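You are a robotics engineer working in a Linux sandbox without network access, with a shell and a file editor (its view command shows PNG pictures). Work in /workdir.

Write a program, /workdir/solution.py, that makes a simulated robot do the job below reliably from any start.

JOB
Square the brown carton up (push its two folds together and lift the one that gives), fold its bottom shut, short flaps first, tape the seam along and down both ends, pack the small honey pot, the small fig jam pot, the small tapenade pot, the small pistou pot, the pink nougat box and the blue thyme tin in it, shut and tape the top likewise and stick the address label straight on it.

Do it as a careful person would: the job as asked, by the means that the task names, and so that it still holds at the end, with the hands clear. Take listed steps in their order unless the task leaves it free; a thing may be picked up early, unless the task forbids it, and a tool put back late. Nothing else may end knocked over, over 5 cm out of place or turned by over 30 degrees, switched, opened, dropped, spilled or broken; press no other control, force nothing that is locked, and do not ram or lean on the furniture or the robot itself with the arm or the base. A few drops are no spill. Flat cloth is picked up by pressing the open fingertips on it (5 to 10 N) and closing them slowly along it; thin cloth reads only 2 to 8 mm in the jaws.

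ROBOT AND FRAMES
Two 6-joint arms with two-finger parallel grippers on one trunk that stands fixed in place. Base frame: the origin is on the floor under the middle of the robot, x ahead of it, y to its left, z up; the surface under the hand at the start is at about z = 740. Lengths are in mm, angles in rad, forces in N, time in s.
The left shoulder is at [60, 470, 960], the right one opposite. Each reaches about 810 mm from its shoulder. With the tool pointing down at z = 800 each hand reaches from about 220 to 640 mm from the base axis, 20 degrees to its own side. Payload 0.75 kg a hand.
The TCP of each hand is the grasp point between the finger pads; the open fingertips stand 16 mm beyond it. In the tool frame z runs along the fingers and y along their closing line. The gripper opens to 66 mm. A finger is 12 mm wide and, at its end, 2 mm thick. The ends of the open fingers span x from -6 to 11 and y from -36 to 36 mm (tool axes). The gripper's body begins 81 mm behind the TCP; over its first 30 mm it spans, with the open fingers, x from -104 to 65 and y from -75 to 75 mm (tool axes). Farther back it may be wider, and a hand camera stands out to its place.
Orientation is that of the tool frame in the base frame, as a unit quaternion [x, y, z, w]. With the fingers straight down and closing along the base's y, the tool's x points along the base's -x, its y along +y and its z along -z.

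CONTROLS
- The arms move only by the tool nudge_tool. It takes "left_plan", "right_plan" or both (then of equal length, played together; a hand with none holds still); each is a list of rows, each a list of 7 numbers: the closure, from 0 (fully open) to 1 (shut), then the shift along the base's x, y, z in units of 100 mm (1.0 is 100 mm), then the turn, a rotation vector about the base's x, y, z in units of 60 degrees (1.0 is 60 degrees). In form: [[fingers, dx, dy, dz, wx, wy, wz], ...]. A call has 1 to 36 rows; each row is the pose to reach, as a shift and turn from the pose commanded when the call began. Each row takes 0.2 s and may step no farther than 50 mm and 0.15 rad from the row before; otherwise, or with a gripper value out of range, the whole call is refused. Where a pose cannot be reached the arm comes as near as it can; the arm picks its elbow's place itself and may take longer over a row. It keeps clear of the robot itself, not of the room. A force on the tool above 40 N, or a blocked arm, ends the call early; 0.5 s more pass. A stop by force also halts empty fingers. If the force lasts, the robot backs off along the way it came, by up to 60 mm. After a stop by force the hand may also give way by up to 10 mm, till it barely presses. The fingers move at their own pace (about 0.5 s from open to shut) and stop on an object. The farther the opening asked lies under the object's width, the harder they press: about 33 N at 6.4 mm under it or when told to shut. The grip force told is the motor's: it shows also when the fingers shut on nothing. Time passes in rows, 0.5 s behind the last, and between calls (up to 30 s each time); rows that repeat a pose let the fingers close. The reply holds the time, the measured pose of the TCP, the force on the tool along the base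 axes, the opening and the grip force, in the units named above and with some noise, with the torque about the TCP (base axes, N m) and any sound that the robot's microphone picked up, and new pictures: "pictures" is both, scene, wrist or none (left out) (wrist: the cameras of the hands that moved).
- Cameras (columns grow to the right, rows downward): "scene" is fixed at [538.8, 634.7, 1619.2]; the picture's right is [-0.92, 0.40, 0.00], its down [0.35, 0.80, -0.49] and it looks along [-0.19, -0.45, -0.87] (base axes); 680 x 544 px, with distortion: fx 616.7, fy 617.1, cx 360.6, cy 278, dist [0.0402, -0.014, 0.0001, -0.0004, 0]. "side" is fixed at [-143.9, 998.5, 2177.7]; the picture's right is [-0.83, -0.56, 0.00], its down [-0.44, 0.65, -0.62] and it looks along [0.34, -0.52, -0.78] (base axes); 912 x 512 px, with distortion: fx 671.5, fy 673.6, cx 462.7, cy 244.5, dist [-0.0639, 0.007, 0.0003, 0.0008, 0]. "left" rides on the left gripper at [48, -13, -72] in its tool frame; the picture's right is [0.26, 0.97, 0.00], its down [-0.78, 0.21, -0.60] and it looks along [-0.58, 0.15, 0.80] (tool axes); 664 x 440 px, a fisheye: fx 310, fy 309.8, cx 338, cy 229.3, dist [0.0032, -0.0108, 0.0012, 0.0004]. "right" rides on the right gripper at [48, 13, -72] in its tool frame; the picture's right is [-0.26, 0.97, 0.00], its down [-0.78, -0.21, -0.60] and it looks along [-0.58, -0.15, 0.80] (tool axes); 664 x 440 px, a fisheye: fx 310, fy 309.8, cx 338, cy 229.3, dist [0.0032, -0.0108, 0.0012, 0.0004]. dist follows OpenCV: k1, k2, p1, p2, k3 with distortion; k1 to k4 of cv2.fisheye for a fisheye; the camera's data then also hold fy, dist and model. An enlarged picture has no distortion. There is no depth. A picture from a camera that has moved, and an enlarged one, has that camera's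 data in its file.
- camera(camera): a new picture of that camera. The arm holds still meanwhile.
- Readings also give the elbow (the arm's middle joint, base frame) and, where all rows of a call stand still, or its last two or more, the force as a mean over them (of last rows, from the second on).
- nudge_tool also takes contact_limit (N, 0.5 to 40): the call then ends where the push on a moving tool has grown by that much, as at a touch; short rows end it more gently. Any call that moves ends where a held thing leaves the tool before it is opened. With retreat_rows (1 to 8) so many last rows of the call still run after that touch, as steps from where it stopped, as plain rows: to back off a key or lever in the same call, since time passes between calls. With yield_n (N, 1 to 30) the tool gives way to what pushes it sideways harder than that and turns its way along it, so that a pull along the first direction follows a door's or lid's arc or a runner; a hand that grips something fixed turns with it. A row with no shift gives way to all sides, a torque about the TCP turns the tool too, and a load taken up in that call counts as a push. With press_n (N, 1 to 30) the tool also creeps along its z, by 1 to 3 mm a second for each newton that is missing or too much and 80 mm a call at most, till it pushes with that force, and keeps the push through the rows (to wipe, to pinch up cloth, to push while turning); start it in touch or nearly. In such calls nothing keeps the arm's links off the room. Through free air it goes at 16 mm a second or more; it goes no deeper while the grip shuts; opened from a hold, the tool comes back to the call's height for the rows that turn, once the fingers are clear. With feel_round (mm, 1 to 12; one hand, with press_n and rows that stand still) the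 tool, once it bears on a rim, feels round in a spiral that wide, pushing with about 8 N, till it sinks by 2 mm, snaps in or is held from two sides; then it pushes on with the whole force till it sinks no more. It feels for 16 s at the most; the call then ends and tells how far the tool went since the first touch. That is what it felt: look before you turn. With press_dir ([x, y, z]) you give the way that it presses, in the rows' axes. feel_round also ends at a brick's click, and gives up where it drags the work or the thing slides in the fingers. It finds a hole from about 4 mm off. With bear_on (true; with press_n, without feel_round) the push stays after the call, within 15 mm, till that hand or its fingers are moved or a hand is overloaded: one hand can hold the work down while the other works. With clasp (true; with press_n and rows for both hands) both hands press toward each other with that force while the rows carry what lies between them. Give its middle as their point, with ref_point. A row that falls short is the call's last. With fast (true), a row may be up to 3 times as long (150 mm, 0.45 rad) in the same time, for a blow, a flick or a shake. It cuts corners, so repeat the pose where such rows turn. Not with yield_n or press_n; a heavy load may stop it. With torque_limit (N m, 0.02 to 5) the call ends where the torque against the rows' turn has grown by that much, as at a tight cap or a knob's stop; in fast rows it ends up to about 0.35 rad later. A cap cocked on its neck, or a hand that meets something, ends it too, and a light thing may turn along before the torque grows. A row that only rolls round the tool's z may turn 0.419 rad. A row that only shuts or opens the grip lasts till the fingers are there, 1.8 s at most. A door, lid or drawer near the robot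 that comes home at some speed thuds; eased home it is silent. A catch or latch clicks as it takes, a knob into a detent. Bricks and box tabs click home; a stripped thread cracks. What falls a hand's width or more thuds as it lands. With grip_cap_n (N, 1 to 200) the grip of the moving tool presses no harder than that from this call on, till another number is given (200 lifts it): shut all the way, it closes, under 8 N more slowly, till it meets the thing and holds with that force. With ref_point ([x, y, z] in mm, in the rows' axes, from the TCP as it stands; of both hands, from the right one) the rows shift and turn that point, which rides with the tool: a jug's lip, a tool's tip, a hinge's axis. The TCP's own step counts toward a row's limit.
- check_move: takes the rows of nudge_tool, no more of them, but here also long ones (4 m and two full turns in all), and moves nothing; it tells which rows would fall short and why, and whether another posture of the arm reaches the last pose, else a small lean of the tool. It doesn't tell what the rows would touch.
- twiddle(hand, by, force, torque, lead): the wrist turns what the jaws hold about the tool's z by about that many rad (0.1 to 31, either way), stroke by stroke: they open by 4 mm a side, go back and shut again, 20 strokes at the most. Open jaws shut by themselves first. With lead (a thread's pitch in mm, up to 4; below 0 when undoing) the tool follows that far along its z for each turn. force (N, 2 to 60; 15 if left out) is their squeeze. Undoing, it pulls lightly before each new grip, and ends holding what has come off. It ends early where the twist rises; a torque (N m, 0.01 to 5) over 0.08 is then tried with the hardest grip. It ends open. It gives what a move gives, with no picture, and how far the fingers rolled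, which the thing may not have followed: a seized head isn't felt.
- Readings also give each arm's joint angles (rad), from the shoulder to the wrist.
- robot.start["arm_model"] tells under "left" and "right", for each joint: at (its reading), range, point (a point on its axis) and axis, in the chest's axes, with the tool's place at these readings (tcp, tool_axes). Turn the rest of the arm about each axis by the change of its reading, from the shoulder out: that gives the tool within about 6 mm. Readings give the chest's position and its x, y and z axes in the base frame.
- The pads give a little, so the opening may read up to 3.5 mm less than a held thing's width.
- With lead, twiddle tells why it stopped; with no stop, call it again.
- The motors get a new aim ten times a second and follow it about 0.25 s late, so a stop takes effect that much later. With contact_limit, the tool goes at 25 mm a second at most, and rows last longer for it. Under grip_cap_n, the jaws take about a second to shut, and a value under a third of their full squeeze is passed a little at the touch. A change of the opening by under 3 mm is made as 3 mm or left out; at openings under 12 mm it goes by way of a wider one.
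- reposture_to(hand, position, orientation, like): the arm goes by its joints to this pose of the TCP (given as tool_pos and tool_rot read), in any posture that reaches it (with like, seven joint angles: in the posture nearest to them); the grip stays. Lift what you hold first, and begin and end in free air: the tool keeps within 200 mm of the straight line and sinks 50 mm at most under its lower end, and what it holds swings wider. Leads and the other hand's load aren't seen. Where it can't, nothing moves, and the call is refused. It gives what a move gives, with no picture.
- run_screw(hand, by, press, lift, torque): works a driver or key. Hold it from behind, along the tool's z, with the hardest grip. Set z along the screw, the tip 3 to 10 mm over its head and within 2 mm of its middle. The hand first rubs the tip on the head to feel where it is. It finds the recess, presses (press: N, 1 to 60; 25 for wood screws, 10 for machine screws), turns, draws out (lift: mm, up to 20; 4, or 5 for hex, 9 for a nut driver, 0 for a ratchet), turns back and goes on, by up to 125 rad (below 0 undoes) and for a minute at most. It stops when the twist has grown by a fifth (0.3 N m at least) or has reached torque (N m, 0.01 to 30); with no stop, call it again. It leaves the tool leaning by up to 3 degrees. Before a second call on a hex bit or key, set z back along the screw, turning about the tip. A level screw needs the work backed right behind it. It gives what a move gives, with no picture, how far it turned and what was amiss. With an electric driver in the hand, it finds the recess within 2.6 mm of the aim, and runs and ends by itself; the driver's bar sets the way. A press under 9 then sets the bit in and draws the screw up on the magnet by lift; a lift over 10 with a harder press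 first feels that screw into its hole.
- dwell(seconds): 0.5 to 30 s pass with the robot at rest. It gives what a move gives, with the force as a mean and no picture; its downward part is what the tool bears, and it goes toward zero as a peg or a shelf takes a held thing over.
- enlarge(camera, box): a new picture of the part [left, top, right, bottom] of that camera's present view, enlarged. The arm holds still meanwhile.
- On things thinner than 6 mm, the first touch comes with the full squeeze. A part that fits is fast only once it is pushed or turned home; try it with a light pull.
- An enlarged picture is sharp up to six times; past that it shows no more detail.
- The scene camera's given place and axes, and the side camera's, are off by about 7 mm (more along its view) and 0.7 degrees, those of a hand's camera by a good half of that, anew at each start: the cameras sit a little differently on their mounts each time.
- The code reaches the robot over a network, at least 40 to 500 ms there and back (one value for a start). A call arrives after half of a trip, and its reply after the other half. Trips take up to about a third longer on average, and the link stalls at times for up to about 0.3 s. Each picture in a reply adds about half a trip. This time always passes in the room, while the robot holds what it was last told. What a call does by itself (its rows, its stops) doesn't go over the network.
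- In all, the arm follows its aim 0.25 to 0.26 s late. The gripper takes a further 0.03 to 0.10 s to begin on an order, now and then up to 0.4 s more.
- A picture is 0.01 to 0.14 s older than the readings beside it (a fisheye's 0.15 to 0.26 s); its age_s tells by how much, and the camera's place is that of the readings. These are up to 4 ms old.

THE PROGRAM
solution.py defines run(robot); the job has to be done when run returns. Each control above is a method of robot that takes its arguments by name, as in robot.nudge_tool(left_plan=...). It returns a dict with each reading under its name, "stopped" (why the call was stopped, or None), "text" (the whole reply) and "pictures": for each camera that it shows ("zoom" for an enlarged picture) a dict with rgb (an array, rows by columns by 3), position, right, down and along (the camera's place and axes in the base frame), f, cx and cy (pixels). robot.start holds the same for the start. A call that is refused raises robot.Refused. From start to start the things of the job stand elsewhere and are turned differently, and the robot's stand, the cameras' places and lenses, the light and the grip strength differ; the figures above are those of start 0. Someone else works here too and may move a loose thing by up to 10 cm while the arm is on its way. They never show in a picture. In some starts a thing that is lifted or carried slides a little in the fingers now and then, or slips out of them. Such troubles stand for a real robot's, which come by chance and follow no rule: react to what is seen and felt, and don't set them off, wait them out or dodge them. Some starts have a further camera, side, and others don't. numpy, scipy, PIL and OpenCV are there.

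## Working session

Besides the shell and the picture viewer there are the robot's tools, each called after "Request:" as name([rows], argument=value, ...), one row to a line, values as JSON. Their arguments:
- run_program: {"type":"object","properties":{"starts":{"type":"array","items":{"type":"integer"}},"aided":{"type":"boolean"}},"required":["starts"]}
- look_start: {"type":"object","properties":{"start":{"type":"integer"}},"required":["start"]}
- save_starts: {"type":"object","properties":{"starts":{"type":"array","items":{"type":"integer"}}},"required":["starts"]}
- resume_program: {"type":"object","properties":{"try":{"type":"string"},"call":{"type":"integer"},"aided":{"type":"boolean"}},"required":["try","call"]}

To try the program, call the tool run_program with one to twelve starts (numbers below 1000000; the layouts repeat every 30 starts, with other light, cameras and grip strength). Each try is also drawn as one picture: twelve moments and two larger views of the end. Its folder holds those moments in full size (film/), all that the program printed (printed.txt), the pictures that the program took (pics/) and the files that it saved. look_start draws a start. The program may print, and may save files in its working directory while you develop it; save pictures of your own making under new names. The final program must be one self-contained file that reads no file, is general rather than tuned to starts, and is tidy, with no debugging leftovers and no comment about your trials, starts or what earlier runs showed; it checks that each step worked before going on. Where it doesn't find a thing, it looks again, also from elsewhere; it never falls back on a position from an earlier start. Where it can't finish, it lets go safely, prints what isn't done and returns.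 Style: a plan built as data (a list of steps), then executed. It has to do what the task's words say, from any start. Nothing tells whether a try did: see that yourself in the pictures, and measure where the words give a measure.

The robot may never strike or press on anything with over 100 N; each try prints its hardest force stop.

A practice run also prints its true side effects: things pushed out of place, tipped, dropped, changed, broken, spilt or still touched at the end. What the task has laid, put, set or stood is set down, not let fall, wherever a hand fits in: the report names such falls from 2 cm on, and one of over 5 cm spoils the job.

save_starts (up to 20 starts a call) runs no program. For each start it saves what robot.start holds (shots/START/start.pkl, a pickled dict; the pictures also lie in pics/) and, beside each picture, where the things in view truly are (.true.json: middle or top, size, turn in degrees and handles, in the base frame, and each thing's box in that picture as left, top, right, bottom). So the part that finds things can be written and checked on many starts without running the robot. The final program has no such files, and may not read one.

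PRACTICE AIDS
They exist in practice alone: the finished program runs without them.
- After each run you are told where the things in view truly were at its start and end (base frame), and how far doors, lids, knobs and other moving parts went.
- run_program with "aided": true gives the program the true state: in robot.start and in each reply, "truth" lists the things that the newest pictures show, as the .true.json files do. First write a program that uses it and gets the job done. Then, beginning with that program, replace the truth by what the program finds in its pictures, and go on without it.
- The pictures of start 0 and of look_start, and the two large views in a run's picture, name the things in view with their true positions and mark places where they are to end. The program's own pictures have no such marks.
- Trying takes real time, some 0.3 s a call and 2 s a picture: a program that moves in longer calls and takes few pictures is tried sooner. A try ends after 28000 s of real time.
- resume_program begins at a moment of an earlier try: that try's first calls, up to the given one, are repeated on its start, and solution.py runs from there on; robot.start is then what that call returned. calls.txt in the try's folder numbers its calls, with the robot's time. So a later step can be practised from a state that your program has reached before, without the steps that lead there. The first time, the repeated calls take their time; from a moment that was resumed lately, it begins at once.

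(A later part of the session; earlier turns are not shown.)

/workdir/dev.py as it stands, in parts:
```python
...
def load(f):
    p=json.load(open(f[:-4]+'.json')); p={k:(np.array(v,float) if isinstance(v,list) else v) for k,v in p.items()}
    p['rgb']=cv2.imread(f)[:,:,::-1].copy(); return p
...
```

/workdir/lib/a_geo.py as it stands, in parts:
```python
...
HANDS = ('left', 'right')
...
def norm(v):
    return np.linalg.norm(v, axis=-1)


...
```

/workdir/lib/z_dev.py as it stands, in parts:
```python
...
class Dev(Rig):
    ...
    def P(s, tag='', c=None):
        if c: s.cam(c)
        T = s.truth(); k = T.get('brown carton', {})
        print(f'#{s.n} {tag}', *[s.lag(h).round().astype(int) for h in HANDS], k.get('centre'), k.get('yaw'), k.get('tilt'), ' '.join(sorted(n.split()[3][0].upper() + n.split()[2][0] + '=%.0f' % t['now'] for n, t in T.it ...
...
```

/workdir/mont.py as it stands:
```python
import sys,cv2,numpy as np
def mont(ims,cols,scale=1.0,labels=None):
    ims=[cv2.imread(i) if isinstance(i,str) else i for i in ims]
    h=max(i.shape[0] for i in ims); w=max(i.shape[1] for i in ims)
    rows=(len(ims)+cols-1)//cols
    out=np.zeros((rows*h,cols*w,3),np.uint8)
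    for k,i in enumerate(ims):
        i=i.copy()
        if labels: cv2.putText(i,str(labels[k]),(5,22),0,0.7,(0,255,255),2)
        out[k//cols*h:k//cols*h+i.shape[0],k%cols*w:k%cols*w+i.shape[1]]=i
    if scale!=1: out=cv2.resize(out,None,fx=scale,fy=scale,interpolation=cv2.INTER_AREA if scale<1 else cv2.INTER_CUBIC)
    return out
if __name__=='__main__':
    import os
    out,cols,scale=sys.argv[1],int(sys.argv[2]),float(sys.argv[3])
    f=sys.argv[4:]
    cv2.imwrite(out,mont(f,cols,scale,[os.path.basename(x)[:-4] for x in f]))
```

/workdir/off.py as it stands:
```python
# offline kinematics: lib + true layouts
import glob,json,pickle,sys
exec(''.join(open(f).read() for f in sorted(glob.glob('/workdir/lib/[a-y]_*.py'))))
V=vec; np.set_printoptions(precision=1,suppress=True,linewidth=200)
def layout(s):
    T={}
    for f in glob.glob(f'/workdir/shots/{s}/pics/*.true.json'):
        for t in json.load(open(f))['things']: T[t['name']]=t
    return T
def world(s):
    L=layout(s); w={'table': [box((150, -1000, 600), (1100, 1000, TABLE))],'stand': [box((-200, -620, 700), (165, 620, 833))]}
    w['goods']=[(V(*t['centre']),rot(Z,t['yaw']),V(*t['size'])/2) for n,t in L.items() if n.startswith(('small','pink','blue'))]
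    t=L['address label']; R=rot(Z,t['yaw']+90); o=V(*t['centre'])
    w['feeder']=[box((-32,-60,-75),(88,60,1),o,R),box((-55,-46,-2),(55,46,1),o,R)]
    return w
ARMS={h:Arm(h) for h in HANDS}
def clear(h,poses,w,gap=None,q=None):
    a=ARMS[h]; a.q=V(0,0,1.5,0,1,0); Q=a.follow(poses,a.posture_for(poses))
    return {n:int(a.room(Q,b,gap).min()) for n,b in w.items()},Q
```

View /workdir/v/a.png

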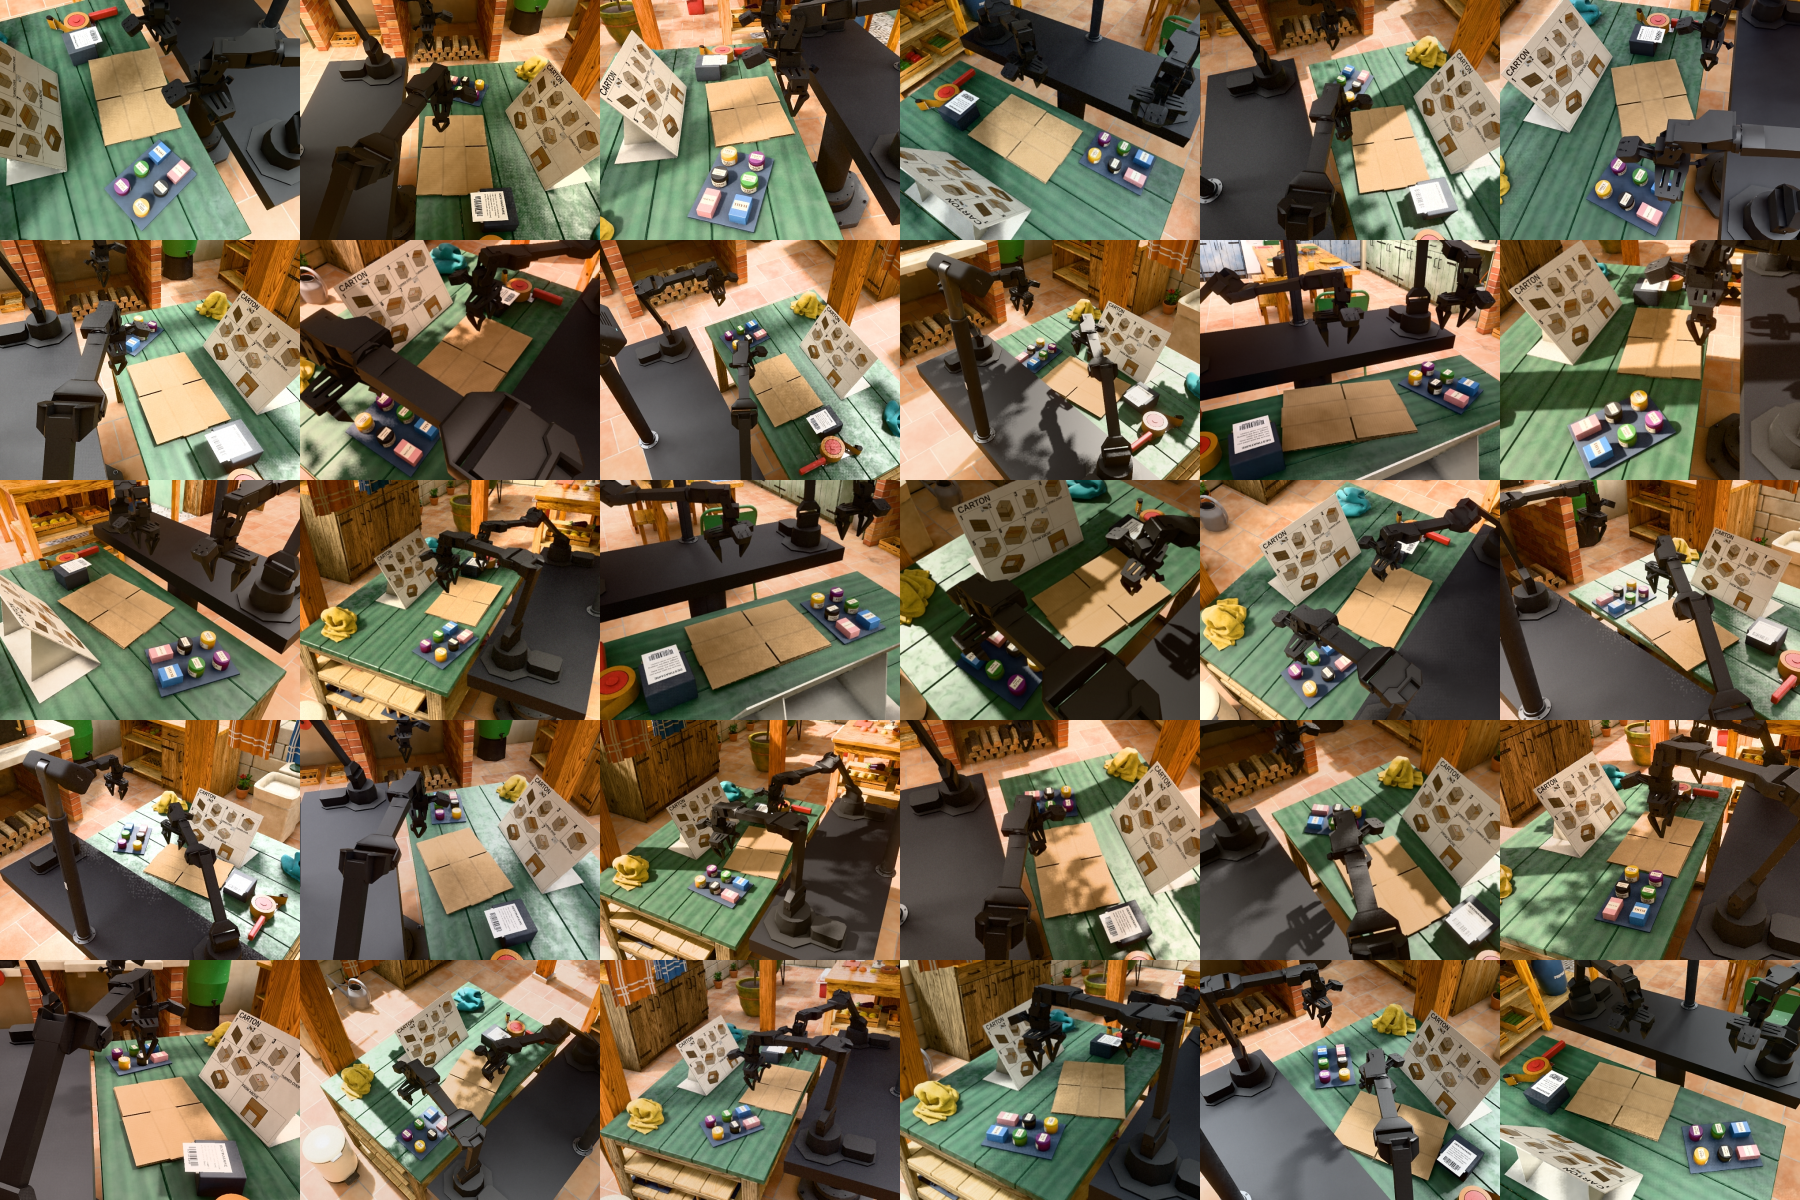

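```bash
cd /workdir && cat cal1.py cal2.py src/vis0.py; grep -n -A14 "^def project" src/base0.py; cat dev.py | head -50; python3 - <<'E'
import pickle,numpy as np
S=pickle.load(open('shots/3/start.pkl','rb')); print({k:v for k,v in S['pictures']['left'].items() if k!='rgb'}); print(S.keys())
E
```

```text
from dev import *
exec(open('src/vis0.py').read())
def carton(th,dims=None,flaps=None):
    # frame: x along the tube (bottom at -x), y along the front wall, z up from the table
    t,Lf,HL,HS,sl,ss=dims if dims is not None else (3.5,97,45.5,42,3,3)
    th=np.radians(th); A=V(0,105,t); B=V(0,-105,t); u=V(0,-np.cos(th),np.sin(th))*190; C=B+u; D=A+u
    out=[]
    for k,(a,b) in enumerate(((A,B),(B,C),(C,D),(D,A))):
        d=unit(b-a); n=np.cross(X,d); w=np.linalg.norm(b-a)/2; H=HS if k%2 else HL
        R=np.column_stack([X,d,n]); c=(a+b)/2+n*t/2
        out.append((c,R,V(H,w,t/2)))
        for s in(-1,1): out.append((c+X*s*(H+Lf/2),R,V(Lf/2,w-(ss if k%2 else sl),t/2)))
    return out
def put(boxes,p,R): return [(p+R@c,R@r,h) for c,r,h in boxes]
def feats(pic):
    f=cv2.GaussianBlur(pic['rgb'].astype(np.float32),(0,0),0.6); r,g,b=f[...,0],f[...,1],f[...,2]
    return (r-g)/(r+g+20),r
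def measure(pic,F,mask,boxes,L):
    I,P,uv,N=outline(pic,boxes)
    h,w=mask.shape; ok=(uv[:,0]>3)&(uv[:,0]<w-4)&(uv[:,1]>3)&(uv[:,1]<h-4); I,P,uv,N=I[ok],P[ok],uv[ok],N[ok]
    c=profile(F[0],uv,N,L+4); r=profile(F[1],uv,N,L+4); m=profile(1-mask.astype(np.float32),uv,N,L+4)
    n=2*L+1; ins=c[:,0:n]; out=c[:,8:8+n]
    sc=np.minimum(ins-0.0,0.06)+np.minimum(-out,0.06)+ (r[:,3:3+n]-r[:,5:5+n])/600
    sc[(ins<0.02)|(out>0.0)|(m[:,0:n]<1)|(m[:,8:8+n]<1)|(r[:,0:n]<70)]=-1
    k=sc.argmax(1); ok=sc.max(1)>0.05; i=np.arange(len(k))
    gr=np.maximum(r[:,:-2]-r[:,2:],0); win=k[:,None]+3+np.arange(-2,3); gw=gr[i[:,None],win]**2
    off=(gw*(win-3-L)).sum(1)/(gw.sum(1)+1e-6)
    ok&=gw.sum(1)>200
    return I[ok],P[ok],(uv+N*off[:,None])[ok],N[ok]
if __name__=='__main__':
    L=pickle.load(open('runs/006_start3/log.pkl','rb'))
    Fs=[f for f in sorted(glob.glob('runs/006_start3/pics/*.png')) if not os.path.basename(f).startswith('000')]
    mk=lambda dims: put(carton(2,dims),V(440,125,740),np.eye(3))
    dims=V(3.5,97,45.5,42,3,3); pics=[load(f) for f in Fs]; FF=[feats(p) for p in pics]; D=np.zeros((len(pics),6)); M=[None]*len(pics)
    masks={h:np.load(f'v/mask_{h}.npy') for h in SIDES}
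    def res(i,d,b): I,P,uv,N=M[i]; return ((project(shifted(pics[i],d),world(b,I,P))-uv)*N).sum(1)
    for it,Lr in enumerate((40,25,12,6,4,4,3)):
        b=mk(dims)
        for i,p in enumerate(pics):
            M[i]=measure(shifted(p,D[i]),FF[i],masks[L[i]['h']],b,Lr)
            D[i]=least_squares(lambda d:np.r_[res(i,d,b),d[:3]/30,d[3:]/10],D[i],loss='soft_l1',f_scale=Lr/10).x
        if it>=3:
            # dims by Schur complement
            H=np.zeros((6,6)); g=np.zeros(6); bs=[mk(dims+0.1*e) for e in np.eye(6)]
            for i in range(len(pics)):
                r=res(i,D[i],b); w=1/np.sqrt(1+(r/.4)**2); J=np.array([(res(i,D[i]+e*.01,b)-r)/.01 for e in np.eye(6)]).T*w[:,None]; K=np.array([(res(i,D[i],x)-r)/.1 for x in bs]).T*w[:,None]
                Pm=np.eye(len(r))-J@np.linalg.solve(J.T@J+1e-3*np.eye(6),J.T); H+=K.T@Pm@K; g+=K.T@Pm@(r*w)
            H+=np.diag([1e6,1e-3,1e6,1e6,1e-3,1e-3]); dims=dims-np.linalg.solve(H,g); print(dims)
    b=mk(dims); out=[]
    for i,p in enumerate(pics):
        r=res(i,D[i],b); J=np.array([(res(i,D[i]+e*.01,b)-r)/.01 for e in np.eye(6)]).T; Hs=J.T@J
        sd=np.sqrt(np.diag(np.linalg.inv(Hs+1e-4*np.eye(6))))*.5; R=L[i]['pose'][1]
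        out.append(dict(L[i],d=D[i],H=Hs,pic={k:v for k,v in p.items() if k!='rgb'},M=M[i],W=world(b,*M[i][:2])))
        if i%4==0: print(L[i]['h'][0],len(r),'%.2f'%np.median(abs(r)),'base',D[i],'tool',D[i][:3]@R,D[i][3:]@R,'sd',sd[:3].max().round(1),'q',L[i]['q'])
    pickle.dump(out,open('v/cal3.pkl','wb'))
from dev import *
exec(open('src/vis0.py').read())
import sys
np.set_printoptions(precision=2)
O=pickle.load(open(sys.argv[1] if len(sys.argv)>1 else 'v/cal3.pkl','rb'))
def chain(side,q):
    s=SG[side]; R1=Rz(s*q[0]); R2=R1@Ry(q[1]); e=SH[side]+R2@V(59.55,0,300); R3=R2@Ry(q[2]); w=e+R3@V(0,0,300); R4=R3@Rz(s*q[3]); R5=R4@Ry(q[4]); R6=R5@Rz(s*q[5])
    pts=[SH[side],SH[side],e,w,w,w]; ax=[s*Z,R1[:,1],R1[:,1],s*R3[:,2],R4[:,1],s*R5[:,2]]
    m=[(1,.79,SH[side]+R2@V(20,0,206)),(2,.32,e+R3@V(0,0,105)),(3,.41,e+R3@V(0,0,250)),(4,.115,w+R5@V(0,0,46)),(5,.55,w+R6@V(-12,0,112))]
    tau=[sum(ax[j]@np.cross(c-pts[j],V(0,0,-9.81*k))/1000 for l,k,c in m if l>=j) for j in range(6)]
    return V(*tau)
for h in SIDES:
    S=[o for o in O if o['h']==h and len(o['W'])>50]
    for o in S:
        p,R=o['pose']; o['mount']=(R.T@(o['pic']['position']-p),R.T@camR(o['pic'])); o['qq']=ik(h,p,R,o['q'][4]<0); o['tau']=chain(h,o['q'])
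        o['qc']=ik(h,*o['cmd'],o['q'][4]<0)
    print(h,'mount',np.mean([o['mount'][0] for o in S],0),np.std([o['mount'][0] for o in S],0))
    def campose(o,x):
        dq=x[:6]+x[12:18]*o['tau']+x[18:24]*np.tanh((o['qc']-o['qq'])*300)+x[30:36]*np.tanh(o['tau']*20)+x[36:42]*o['qq']
        p,R=fk(h,o['qq']+np.radians(dq)); pc=p+R@(o['mount'][0]+x[6:9]); Rc=R@Rot.from_rotvec(np.radians(x[9:12])).as_matrix()@o['mount'][1]
        B=Rot.from_rotvec(np.radians(x[27:30])).as_matrix()
        return SH[h]+B@(pc-SH[h])+x[24:27],B@Rc
    def res(x,split=False):
        out=[((project(placed(o['pic'],*campose(o,x)),o['W'])-o['M'][2])*o['M'][3]).sum(1) for o in S]
        return out if split else np.concatenate(out)
    pri=np.r_[[5]*6,[4]*3,[.5]*3,[2]*6,[1]*6,[5]*3,[1]*3,[1]*6,[1]*6]
    for name,use in (('offsets+mount',np.r_[0:12]),('+sag',np.r_[0:18]),('+sag+backlash',np.r_[0:24]),('+sag+base',np.r_[0:18,24:30]),('+sag+gravplay',np.r_[0:18,30:36]),('+sag+gain',np.r_[0:18,36:42]),('all',np.r_[0:42])):
        def full(y): x=np.zeros(42); x[use]=y; return x
        y=least_squares(lambda y:np.r_[res(full(y)),y/pri[use]*2],np.zeros(len(use)),loss='soft_l1').x; x=full(y)
        r=res(x); print(' ',name,'med %.2f p90 %.2f'%(np.median(abs(r)),np.percentile(abs(r),90)),*[x[i:i+6] for i in range(0,42,6) if i in use])
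from scipy.optimize import least_squares
from scipy.ndimage import map_coordinates
def rays(pic,uv):
    uv=np.atleast_2d(uv); x=(uv[:,0]-pic['cx'])/pic['f']; y=(uv[:,1]-pic['cy'])/pic.get('fy',pic['f']); k=pic.get('dist')
    if pic.get('model')=='fisheye':
        r=np.maximum(np.hypot(x,y),1e-9); t=r.copy()
        for _ in range(6): t2=t*t; t=r/(1+t2*(k[0]+t2*(k[1]+t2*(k[2]+t2*k[3]))))
        d=np.column_stack([x/r*np.sin(t),y/r*np.sin(t),np.cos(t)])
    else:
        if k is not None:
            x0,y0=x,y
            for _ in range(6):
                r2=x*x+y*y; m=1+r2*(k[0]+r2*(k[1]+r2*k[4])); x,y=(x0-2*k[2]*x*y-k[3]*(r2+2*x*x))/m,(y0-k[2]*(r2+2*y*y)-2*k[3]*x*y)/m
        d=np.column_stack([x,y,np.ones_like(x)]); d/=np.linalg.norm(d,axis=1)[:,None]
    return d@np.array([pic['right'],pic['down'],pic['along']])
def camR(pic):
    u,_,v=np.linalg.svd(np.array([pic['right'],pic['down'],pic['along']]).T); return u@v
def placed(pic,p,R):
    q=dict(pic); q['position']=p; q['right'],q['down'],q['along']=R.T; return q
def shifted(pic,d):
    return placed(pic,V(*pic['position'])+d[:3],Rot.from_rotvec(np.radians(d[3:6])).as_matrix()@camR(pic))
def on_plane(pic,uv,z):
    d=rays(pic,uv); o=V(*pic['position']); return o+d*((z-o[2])/d[:,2])[:,None]
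def cast(o,D,boxes):
    """boxes: (c,R,half). returns distance, face id"""
    best=np.full(len(D),np.inf); face=np.full(len(D),-1)
    for i,(c,R,h) in enumerate(boxes):
        ol=(o-c)@R; dl=D@R; dl=np.where(np.abs(dl)<1e-9,1e-9,dl)
        a=(-h-ol)/dl; b=(h-ol)/dl; lo=np.minimum(a,b); t0=lo.max(1); t1=np.maximum(a,b).min(1)
        hit=(t0<t1)&(t0>0)&(t0<best); best[hit]=t0[hit]; face[hit]=(3*i+lo.argmax(1))[hit]
    return best,face
def box_samples(boxes,step=12,margin=4):
    I,P,T=[],[],[]
    for i,(c,R,h) in enumerate(boxes):
        for a in range(3):
            if h[a]<margin+2: continue
            s=np.linspace(-h[a]+margin,h[a]-margin,max(2,int(2*h[a]/step)))
            b,d=(a+1)%3,(a+2)%3
            for sb in(-1,1):
                for sd in(-1,1):
                    p=np.zeros((len(s),3)); p[:,a]=s/h[a]; p[:,b]=sb; p[:,d]=sd
                    P.append(p); T.append(np.tile(np.eye(3)[a],(len(s),1))); I+=[i]*len(s)
    return np.array(I),np.vstack(P),np.vstack(T)
def world(boxes,I,P):
    C=np.array([b[0] for b in boxes]); R=np.array([b[1] for b in boxes]); H=np.array([b[2] for b in boxes])
    return C[I]+np.einsum('nij,nj->ni',R[I],P*H[I])
def outline(pic,boxes,step=12):
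    I,P,T=box_samples(boxes,step); W=world(boxes,I,P); Tw=np.einsum('nij,nj->ni',np.array([b[1] for b in boxes])[I],T)
    o=V(*pic['position']); d=W-o; dist=np.linalg.norm(d,axis=1); d/=dist[:,None]
    n=np.cross(d,Tw); n/=np.linalg.norm(n,axis=1)[:,None]+1e-9
    e=(0.15/dist)[:,None]; ta,fa=cast(o,d+n*e,boxes); tb,fb=cast(o,d-n*e,boxes)
    far=(3.0/pic['f']); fa2=cast(o,d+n*far,boxes)[1]; fb2=cast(o,d-n*far,boxes)[1]
    sg=np.where((fa<0)&(fa2<0)&(fb>=0),1,np.where((fb<0)&(fb2<0)&(fa>=0),-1,0))
    ok=(sg!=0)&(d@V(*pic['along'])>0.3)
    I,P,W,n,Tw=I[ok],P[ok],W[ok],n[ok]*sg[ok,None],Tw[ok]
    uv=project(pic,W); t=project(pic,W+Tw)-uv; t/=np.linalg.norm(t,axis=1)[:,None]; N=t[:,::-1]*[1,-1]
    N*=np.sign(((project(pic,W+n)-uv)*N).sum(1))[:,None]
    return I,P,uv,N
def profile(img,uv,N,L):
    s=np.arange(-L,L+1.); x=uv[:,0,None]+N[:,0,None]*s; y=uv[:,1,None]+N[:,1,None]*s
    return cv2.remap(img,x.astype(np.float32),y.astype(np.float32),cv2.INTER_LINEAR,borderMode=cv2.BORDER_CONSTANT,borderValue=0)
77:def project(pic,P):
78-    d=np.atleast_2d(P)-V(*pic['position']); c=d@np.array([pic['right'],pic['down'],pic['along']]).T
79-    k=pic.get('dist'); 
80-    if pic.get('model')=='fisheye':
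81-        r=np.hypot(c[:,0],c[:,1]); t=np.arctan2(r,c[:,2]); t2=t*t; m=t*(1+t2*(k[0]+t2*(k[1]+t2*(k[2]+t2*k[3]))))/np.maximum(r,1e-9); x,y=c[:,0]*m,c[:,1]*m
82-    else:
83-        x,y=c[:,0]/c[:,2],c[:,1]/c[:,2]
84-        if k is not None:
85-            r2=x*x+y*y; m=1+r2*(k[0]+r2*(k[1]+r2*k[4])); x,y=x*m+2*k[2]*x*y+k[3]*(r2+2*x*x),y*m+k[2]*(r2+2*y*y)+2*k[3]*x*y
86-    return np.column_stack([pic['f']*x+pic['cx'],pic.get('fy',pic['f'])*y+pic['cy']])
exec(open('/workdir/src/base0.py').read())
import glob,os
from mont import mont
def rundir(n):
    d=sorted(glob.glob('/workdir/runs/*'),key=lambda x:int(os.path.basename(x).split('_')[0]))
    return d[-1] if n=='last' else [x for x in d if int(os.path.basename(x).split('_')[0])==int(n)][0]
def load(f):
    p=json.load(open(f[:-4]+'.json')); p={k:(np.array(v,float) if isinstance(v,list) else v) for k,v in p.items()}
    p['rgb']=cv2.imread(f)[:,:,::-1].copy(); return p
def draw(img,pic,segs,col=(0,0,255),s=1):
    for a,b in segs:
        P=np.linspace(a,b,12)
        if ((P-pic['position'])@pic['along']).min()<5: continue
        cv2.polylines(img,[np.round(((project(pic,P)+.5)*s-.5)*16).astype(np.int32)],False,col,1,cv2.LINE_AA,4)
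def bgr(pic,s=1):
    im=pic['rgb'][:,:,::-1].copy()
    return im if s==1 else cv2.resize(im,None,fx=s,fy=s,interpolation=cv2.INTER_CUBIC)
def loop(P): return [(np.array(P[i],float),np.array(P[(i+1)%len(P)],float)) for i in range(len(P))]
def rect(c,sx,sy,yaw,z):
    R=rot(Z,yaw); return loop([V(c[0],c[1],z)+R@V(a*sx/2,b*sy/2,0) for a,b in((1,1),(1,-1),(-1,-1),(-1,1))])
def show(ims,cols,scale=1,labels=None,name='a'): cv2.imwrite(f'/workdir/v/{name}.png',mont(ims,cols,scale,labels))
if os.path.exists('/workdir/v/a.png'): os.remove('/workdir/v/a.png')
def plot(series,w=260,h=200,xl=None,yl=None,title=''):
    im=np.full((h,w,3),255,np.uint8); xs=np.concatenate([np.ravel(s[0]) for s in series]); ys=np.concatenate([np.ravel(s[1]) for s in series])
    xl=xl or (xs.min(),xs.max()+1e-9); yl=yl or (ys.min(),ys.max()+1e-9)
    f=lambda x,y:(int(5+(x-xl[0])/(xl[1]-xl[0])*(w-10)),int(h-5-(y-yl[0])/(yl[1]-yl[0])*(h-10)))
    cv2.line(im,f(0,yl[0]),f(0,yl[1]),(200,)*3); cv2.line(im,f(xl[0],0),f(xl[1],0),(200,)*3)
    for (x,y),c in zip(series,[(255,0,0),(0,0,255),(0,160,0),(0,0,0),(200,0,200),(0,160,200)]):
        for a,b in zip(np.ravel(x),np.ravel(y)): cv2.circle(im,f(a,b),2,c,-1)
    cv2.putText(im,f'{title} y {yl[0]:.2f}..{yl[1]:.2f}',(5,12),0,.4,(0,0,0)); cv2.rectangle(im,(0,0),(w-1,h-1),(0,0,0)); return im
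{'position': array([ 292.4,  436.2, 1089.8]), 'right': array([-0.2531,  0.9674,  0.0055]), 'down': array([0.7874, 0.2027, 0.5821]), 'along': array([ 0.5621,  0.1517, -0.813 ]), 'f': 310.0, 'cx': 338.0, 'cy': 229.3, 'fy': 309.8, 'dist': array([ 0.0032, -0.0108,  0.0012,  0.0004]), 'model': 'fisheye', 'age_s': 0.242}
dict_keys(['stopped', 'text', 'clock', 'left_tool_pos', 'left_tool_rot', 'left_ft_force', 'left_ft_torque', 'left_finger_gap', 'left_grasp_force', 'left_joint angles', 'left_elbow', 'right_tool_pos', 'right_tool_rot', 'right_ft_force', 'right_ft_torque', 'right_finger_gap', 'right_grasp_force', 'right_joint angles', 'right_elbow', 'chest position', 'chest axes', 'pictures', 'arm_model'])
```

```bash
cd /workdir && python3 - <<'E'
import pickle,cv2,numpy as np
ims=[]
for s in (0,6,7,9,15,17,18,19):
    S=pickle.load(open(f'shots/{s}/start.pkl','rb')); P=S['pictures']
    for h in('left','right'): ims.append(cv2.resize(P[h]['rgb'][...,::-1],(442,293),interpolation=cv2.INTER_AREA))
    print(s,[(P[h]['f'],P[h]['cx'],P[h]['cy'],P[h]['rgb'].shape) for h in('left','right')])
cv2.imwrite('v/a.png',np.vstack([np.hstack(ims[i:i+4]) for i in range(0,16,4)]))
E
```

```text
0 [(310.0, 338.0, 229.3, (440, 664, 3)), (310.0, 338.0, 229.3, (440, 664, 3))]
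6 [(310.0, 338.0, 229.3, (440, 664, 3)), (310.0, 338.0, 229.3, (440, 664, 3))]
7 [(310.0, 338.0, 229.3, (440, 664, 3)), (310.0, 338.0, 229.3, (440, 664, 3))]
9 [(310.0, 338.0, 229.3, (440, 664, 3)), (310.0, 338.0, 229.3, (440, 664, 3))]
15 [(310.0, 338.0, 229.3, (440, 664, 3)), (310.0, 338.0, 229.3, (440, 664, 3))]
17 [(310.0, 338.0, 229.3, (440, 664, 3)), (310.0, 338.0, 229.3, (440, 664, 3))]
18 [(310.0, 338.0, 229.3, (440, 664, 3)), (310.0, 338.0, 229.3, (440, 664, 3))]
19 [(310.0, 338.0, 229.3, (440, 664, 3)), (310.0, 338.0, 229.3, (440, 664, 3))]
```

View /workdir/v/a.png

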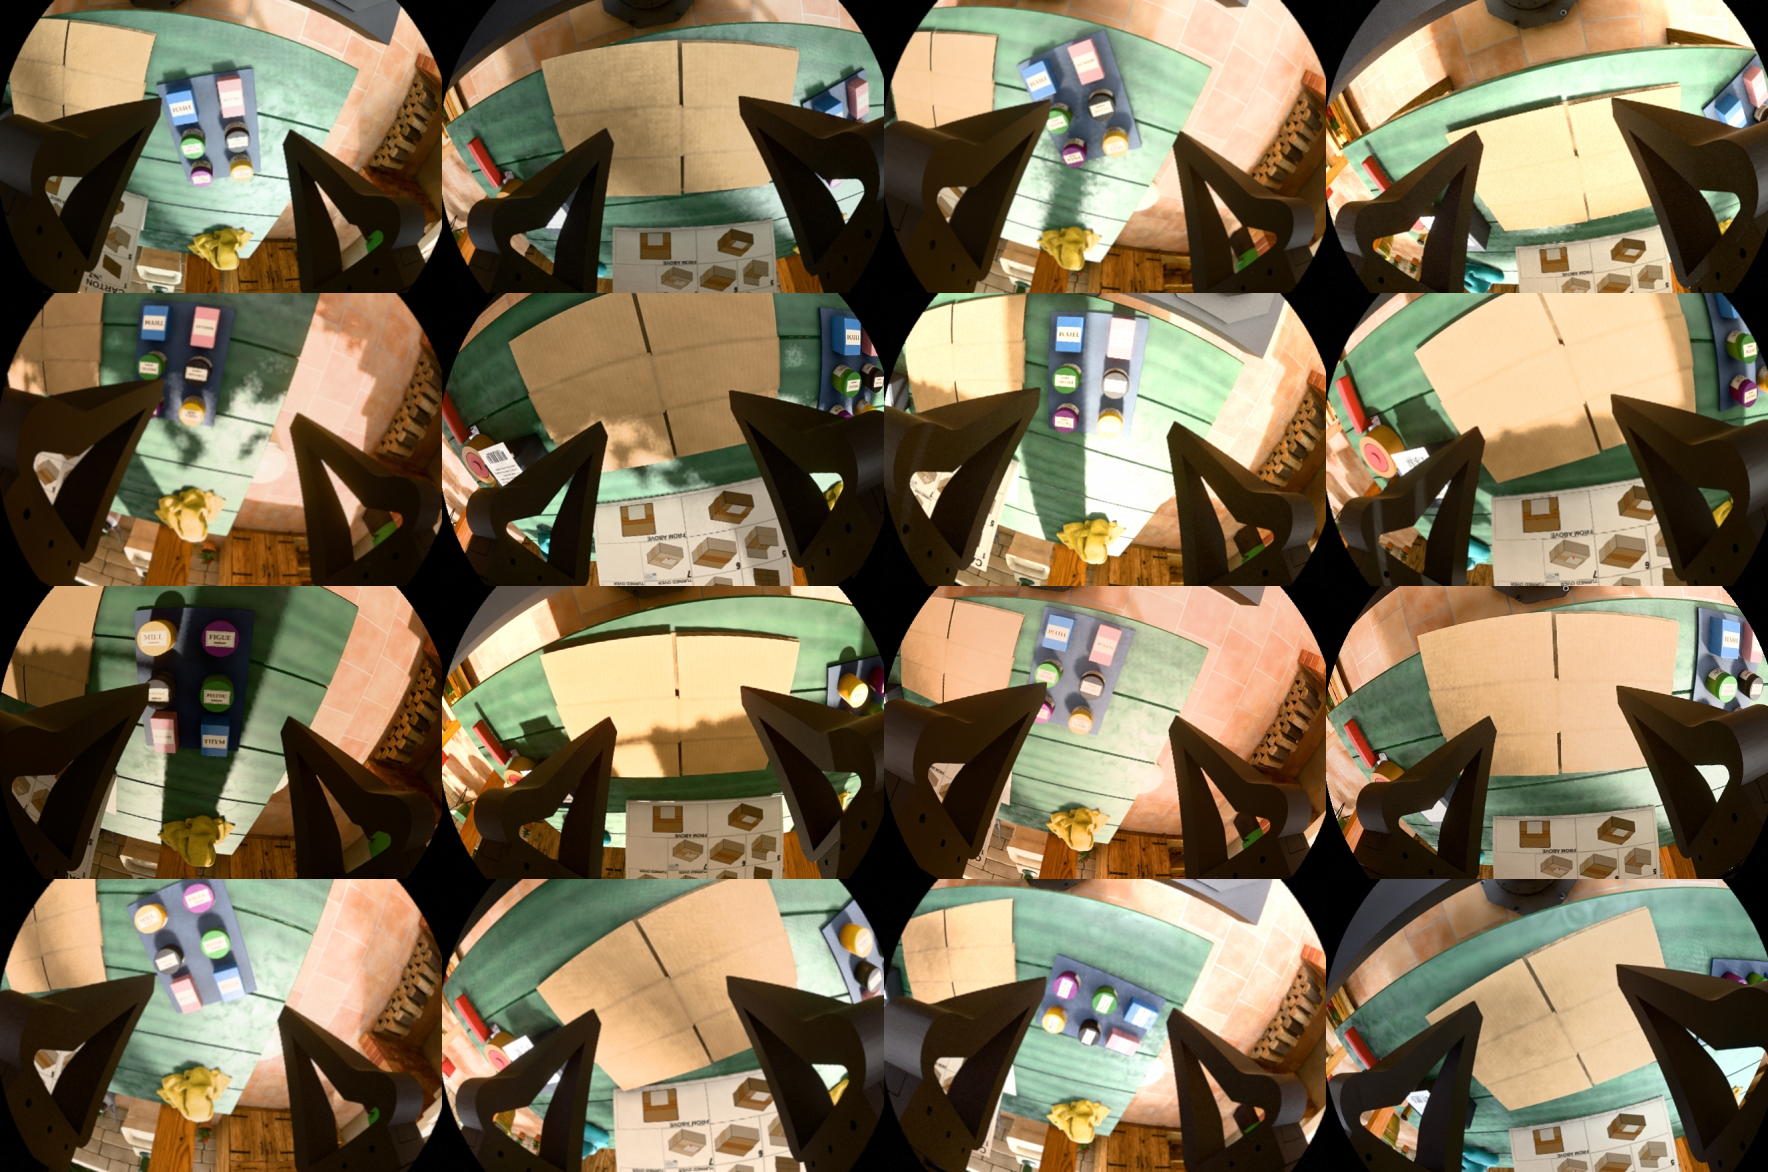

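```bash
cd /workdir && cat > t10.py <<'E'
from off import *
np.set_printoptions(precision=2,suppress=True)
for h in HANDS:
    G=[];M=[]
    for s in range(30):
        S=pickle.load(open(f'shots/{s}/start.pkl','rb')); p=S['pictures'][h]
        R=Rotation.from_quat(S[h+'_tool_rot']).as_matrix(); C=np.array([p['right'],p['down'],p['along']]).T
        M.append(np.r_[R.T@(p['position']-V(*S[h+'_tool_pos'])),(R.T@C).ravel(),S[h+'_finger_gap']])
        G.append(p['rgb'].max(2).astype(np.float32))
    M=np.array(M); print(h,'mount',M.mean(0),'\n sd',M.std(0)); G=np.array(G)
    # half-way crossing on a few scan lines
    def cross(g,a,b):
        t=np.linspace(0,1,200); x=(a[0]+(b[0]-a[0])*t).astype(np.float32); y=(a[1]+(b[1]-a[1])*t).astype(np.float32); v=cv2.remap(g,x[None],y[None],cv2.INTER_LINEAR)[0]
        return t[np.argmax(np.convolve(np.diff(v),np.ones(15),'same'))]*norm(V(*b)-V(*a))
    lines={'left':[((215,195),(245,205)),((205,165),(203,140)),((445,240),(415,240)),((465,235),(485,215))],'right':[((235,240),(262,240)),((215,235),(195,215)),((470,195),(440,205)),((480,165),(483,140))]}[h]
    for a,b in lines: print(np.array([cross(g,a,b) for g in G]).round(1))
    cv2.imwrite(f'v/{h}_med.png',np.median(G,0))
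a=np.vstack([cv2.imread(f'v/{h}_med.png') for h in HANDS]); cv2.imwrite('v/a.png',a)
E
python3 t10.py
```

```text
left mount [ 48.35 -12.75 -71.99   0.26  -0.78  -0.58   0.97   0.21   0.15   0.    -0.6    0.8   65.98] 
 sd [0.35 0.48 0.14 0.   0.   0.   0.   0.   0.   0.   0.   0.   0.06]
[12.4  7.5 10.6 10.3  4.3 19.7 21.6  6.4  7.5  3.2  1.9 11.6 10.6  3.  15.9 11.4  1.1 12.7  1.1 27.5  1.6 18.   8.4  9.9  1.9  8.6 21.9  7.3 10.3  6.2]
[13.1 14.  22.9  2.9 20.7 14.   7.9 15.9 20.  19.2 24.1 23.8 13.  23.1 16.9 17.  22.1 16.  19.3 12.  15.   0.9 10.  18.  13.  20.  24.1 16.9 15.  14.9]
[16.1  4.1 20.1 25.  10.9 10.1  6.9  2.1 14.8 16.7 11.   3.8  9.8  8.4  1.1 20.8 19.7 13.9 23.8 16.9 14.6 19.7 18.7 12.1 28.9 18.8  4.1 11.  15.1 12.1]
[20.8 27.9 21.   7.1 25.3 21.  23.6  2.1 25.  22.3 21.5 17.9 23.6 25.7  2.4 17.9 25.6 21.6 20.8 20.2 21.  11.1 13.4 26.4 12.4 23.6 27.1 24.3 22.2 22.9]
right mount [ 48.42  12.9  -73.26  -0.26  -0.78  -0.58   0.97  -0.21  -0.15   0.    -0.6    0.8   65.98] 
 sd [0.69 0.45 0.46 0.   0.   0.   0.   0.   0.   0.   0.   0.   0.06]
[18.9  6.9  9.   3.9 17.9  9.9 14.   9.   4.9  0.9  9.  19.9  0.   6.   6.9 24.6 18.9 17.   0.9 22.9 19.9  3.9  0.9 12.6  7.9 20.9  3.   7.9 14.  19. ]
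[20.9 18.8 23.6 23.6 16.6 20.2 24.9 26.4  1.  19.6 21.6 24.9 23.6 17.3  7.1 13.8 24.3 19.9 25.7  3.1 15.1 23.6  3.8 27.1 21.  13.1  1.3 24.3 20.   7.1]
[ 9.2  1.1  0.  26.4  8.4 24.  26.2 23.4 10.3 29.7 28.3 13.7 24.2  8.4 13.5  9.5 23.  20.  27.2  9.9 17.   9.9  1.9  8.9 29.2 16.   5.1  6.4 18.  30.4]
[16.1 25.1 18.   5.9 11.9  7.1 10.  10.9 18.   3.9  7.  17.2 13.  16.1 13.2 10.  13.   8.9 11.  20.1 24.2 20.  20.1 15.1 15.4  7.  24.2 18.1 20.1  9. ][ WARN:0@0.798] global loadsave.cpp:1063 imwrite_ Unsupported depth image for selected encoder is fallbacked to CV_8U.
```

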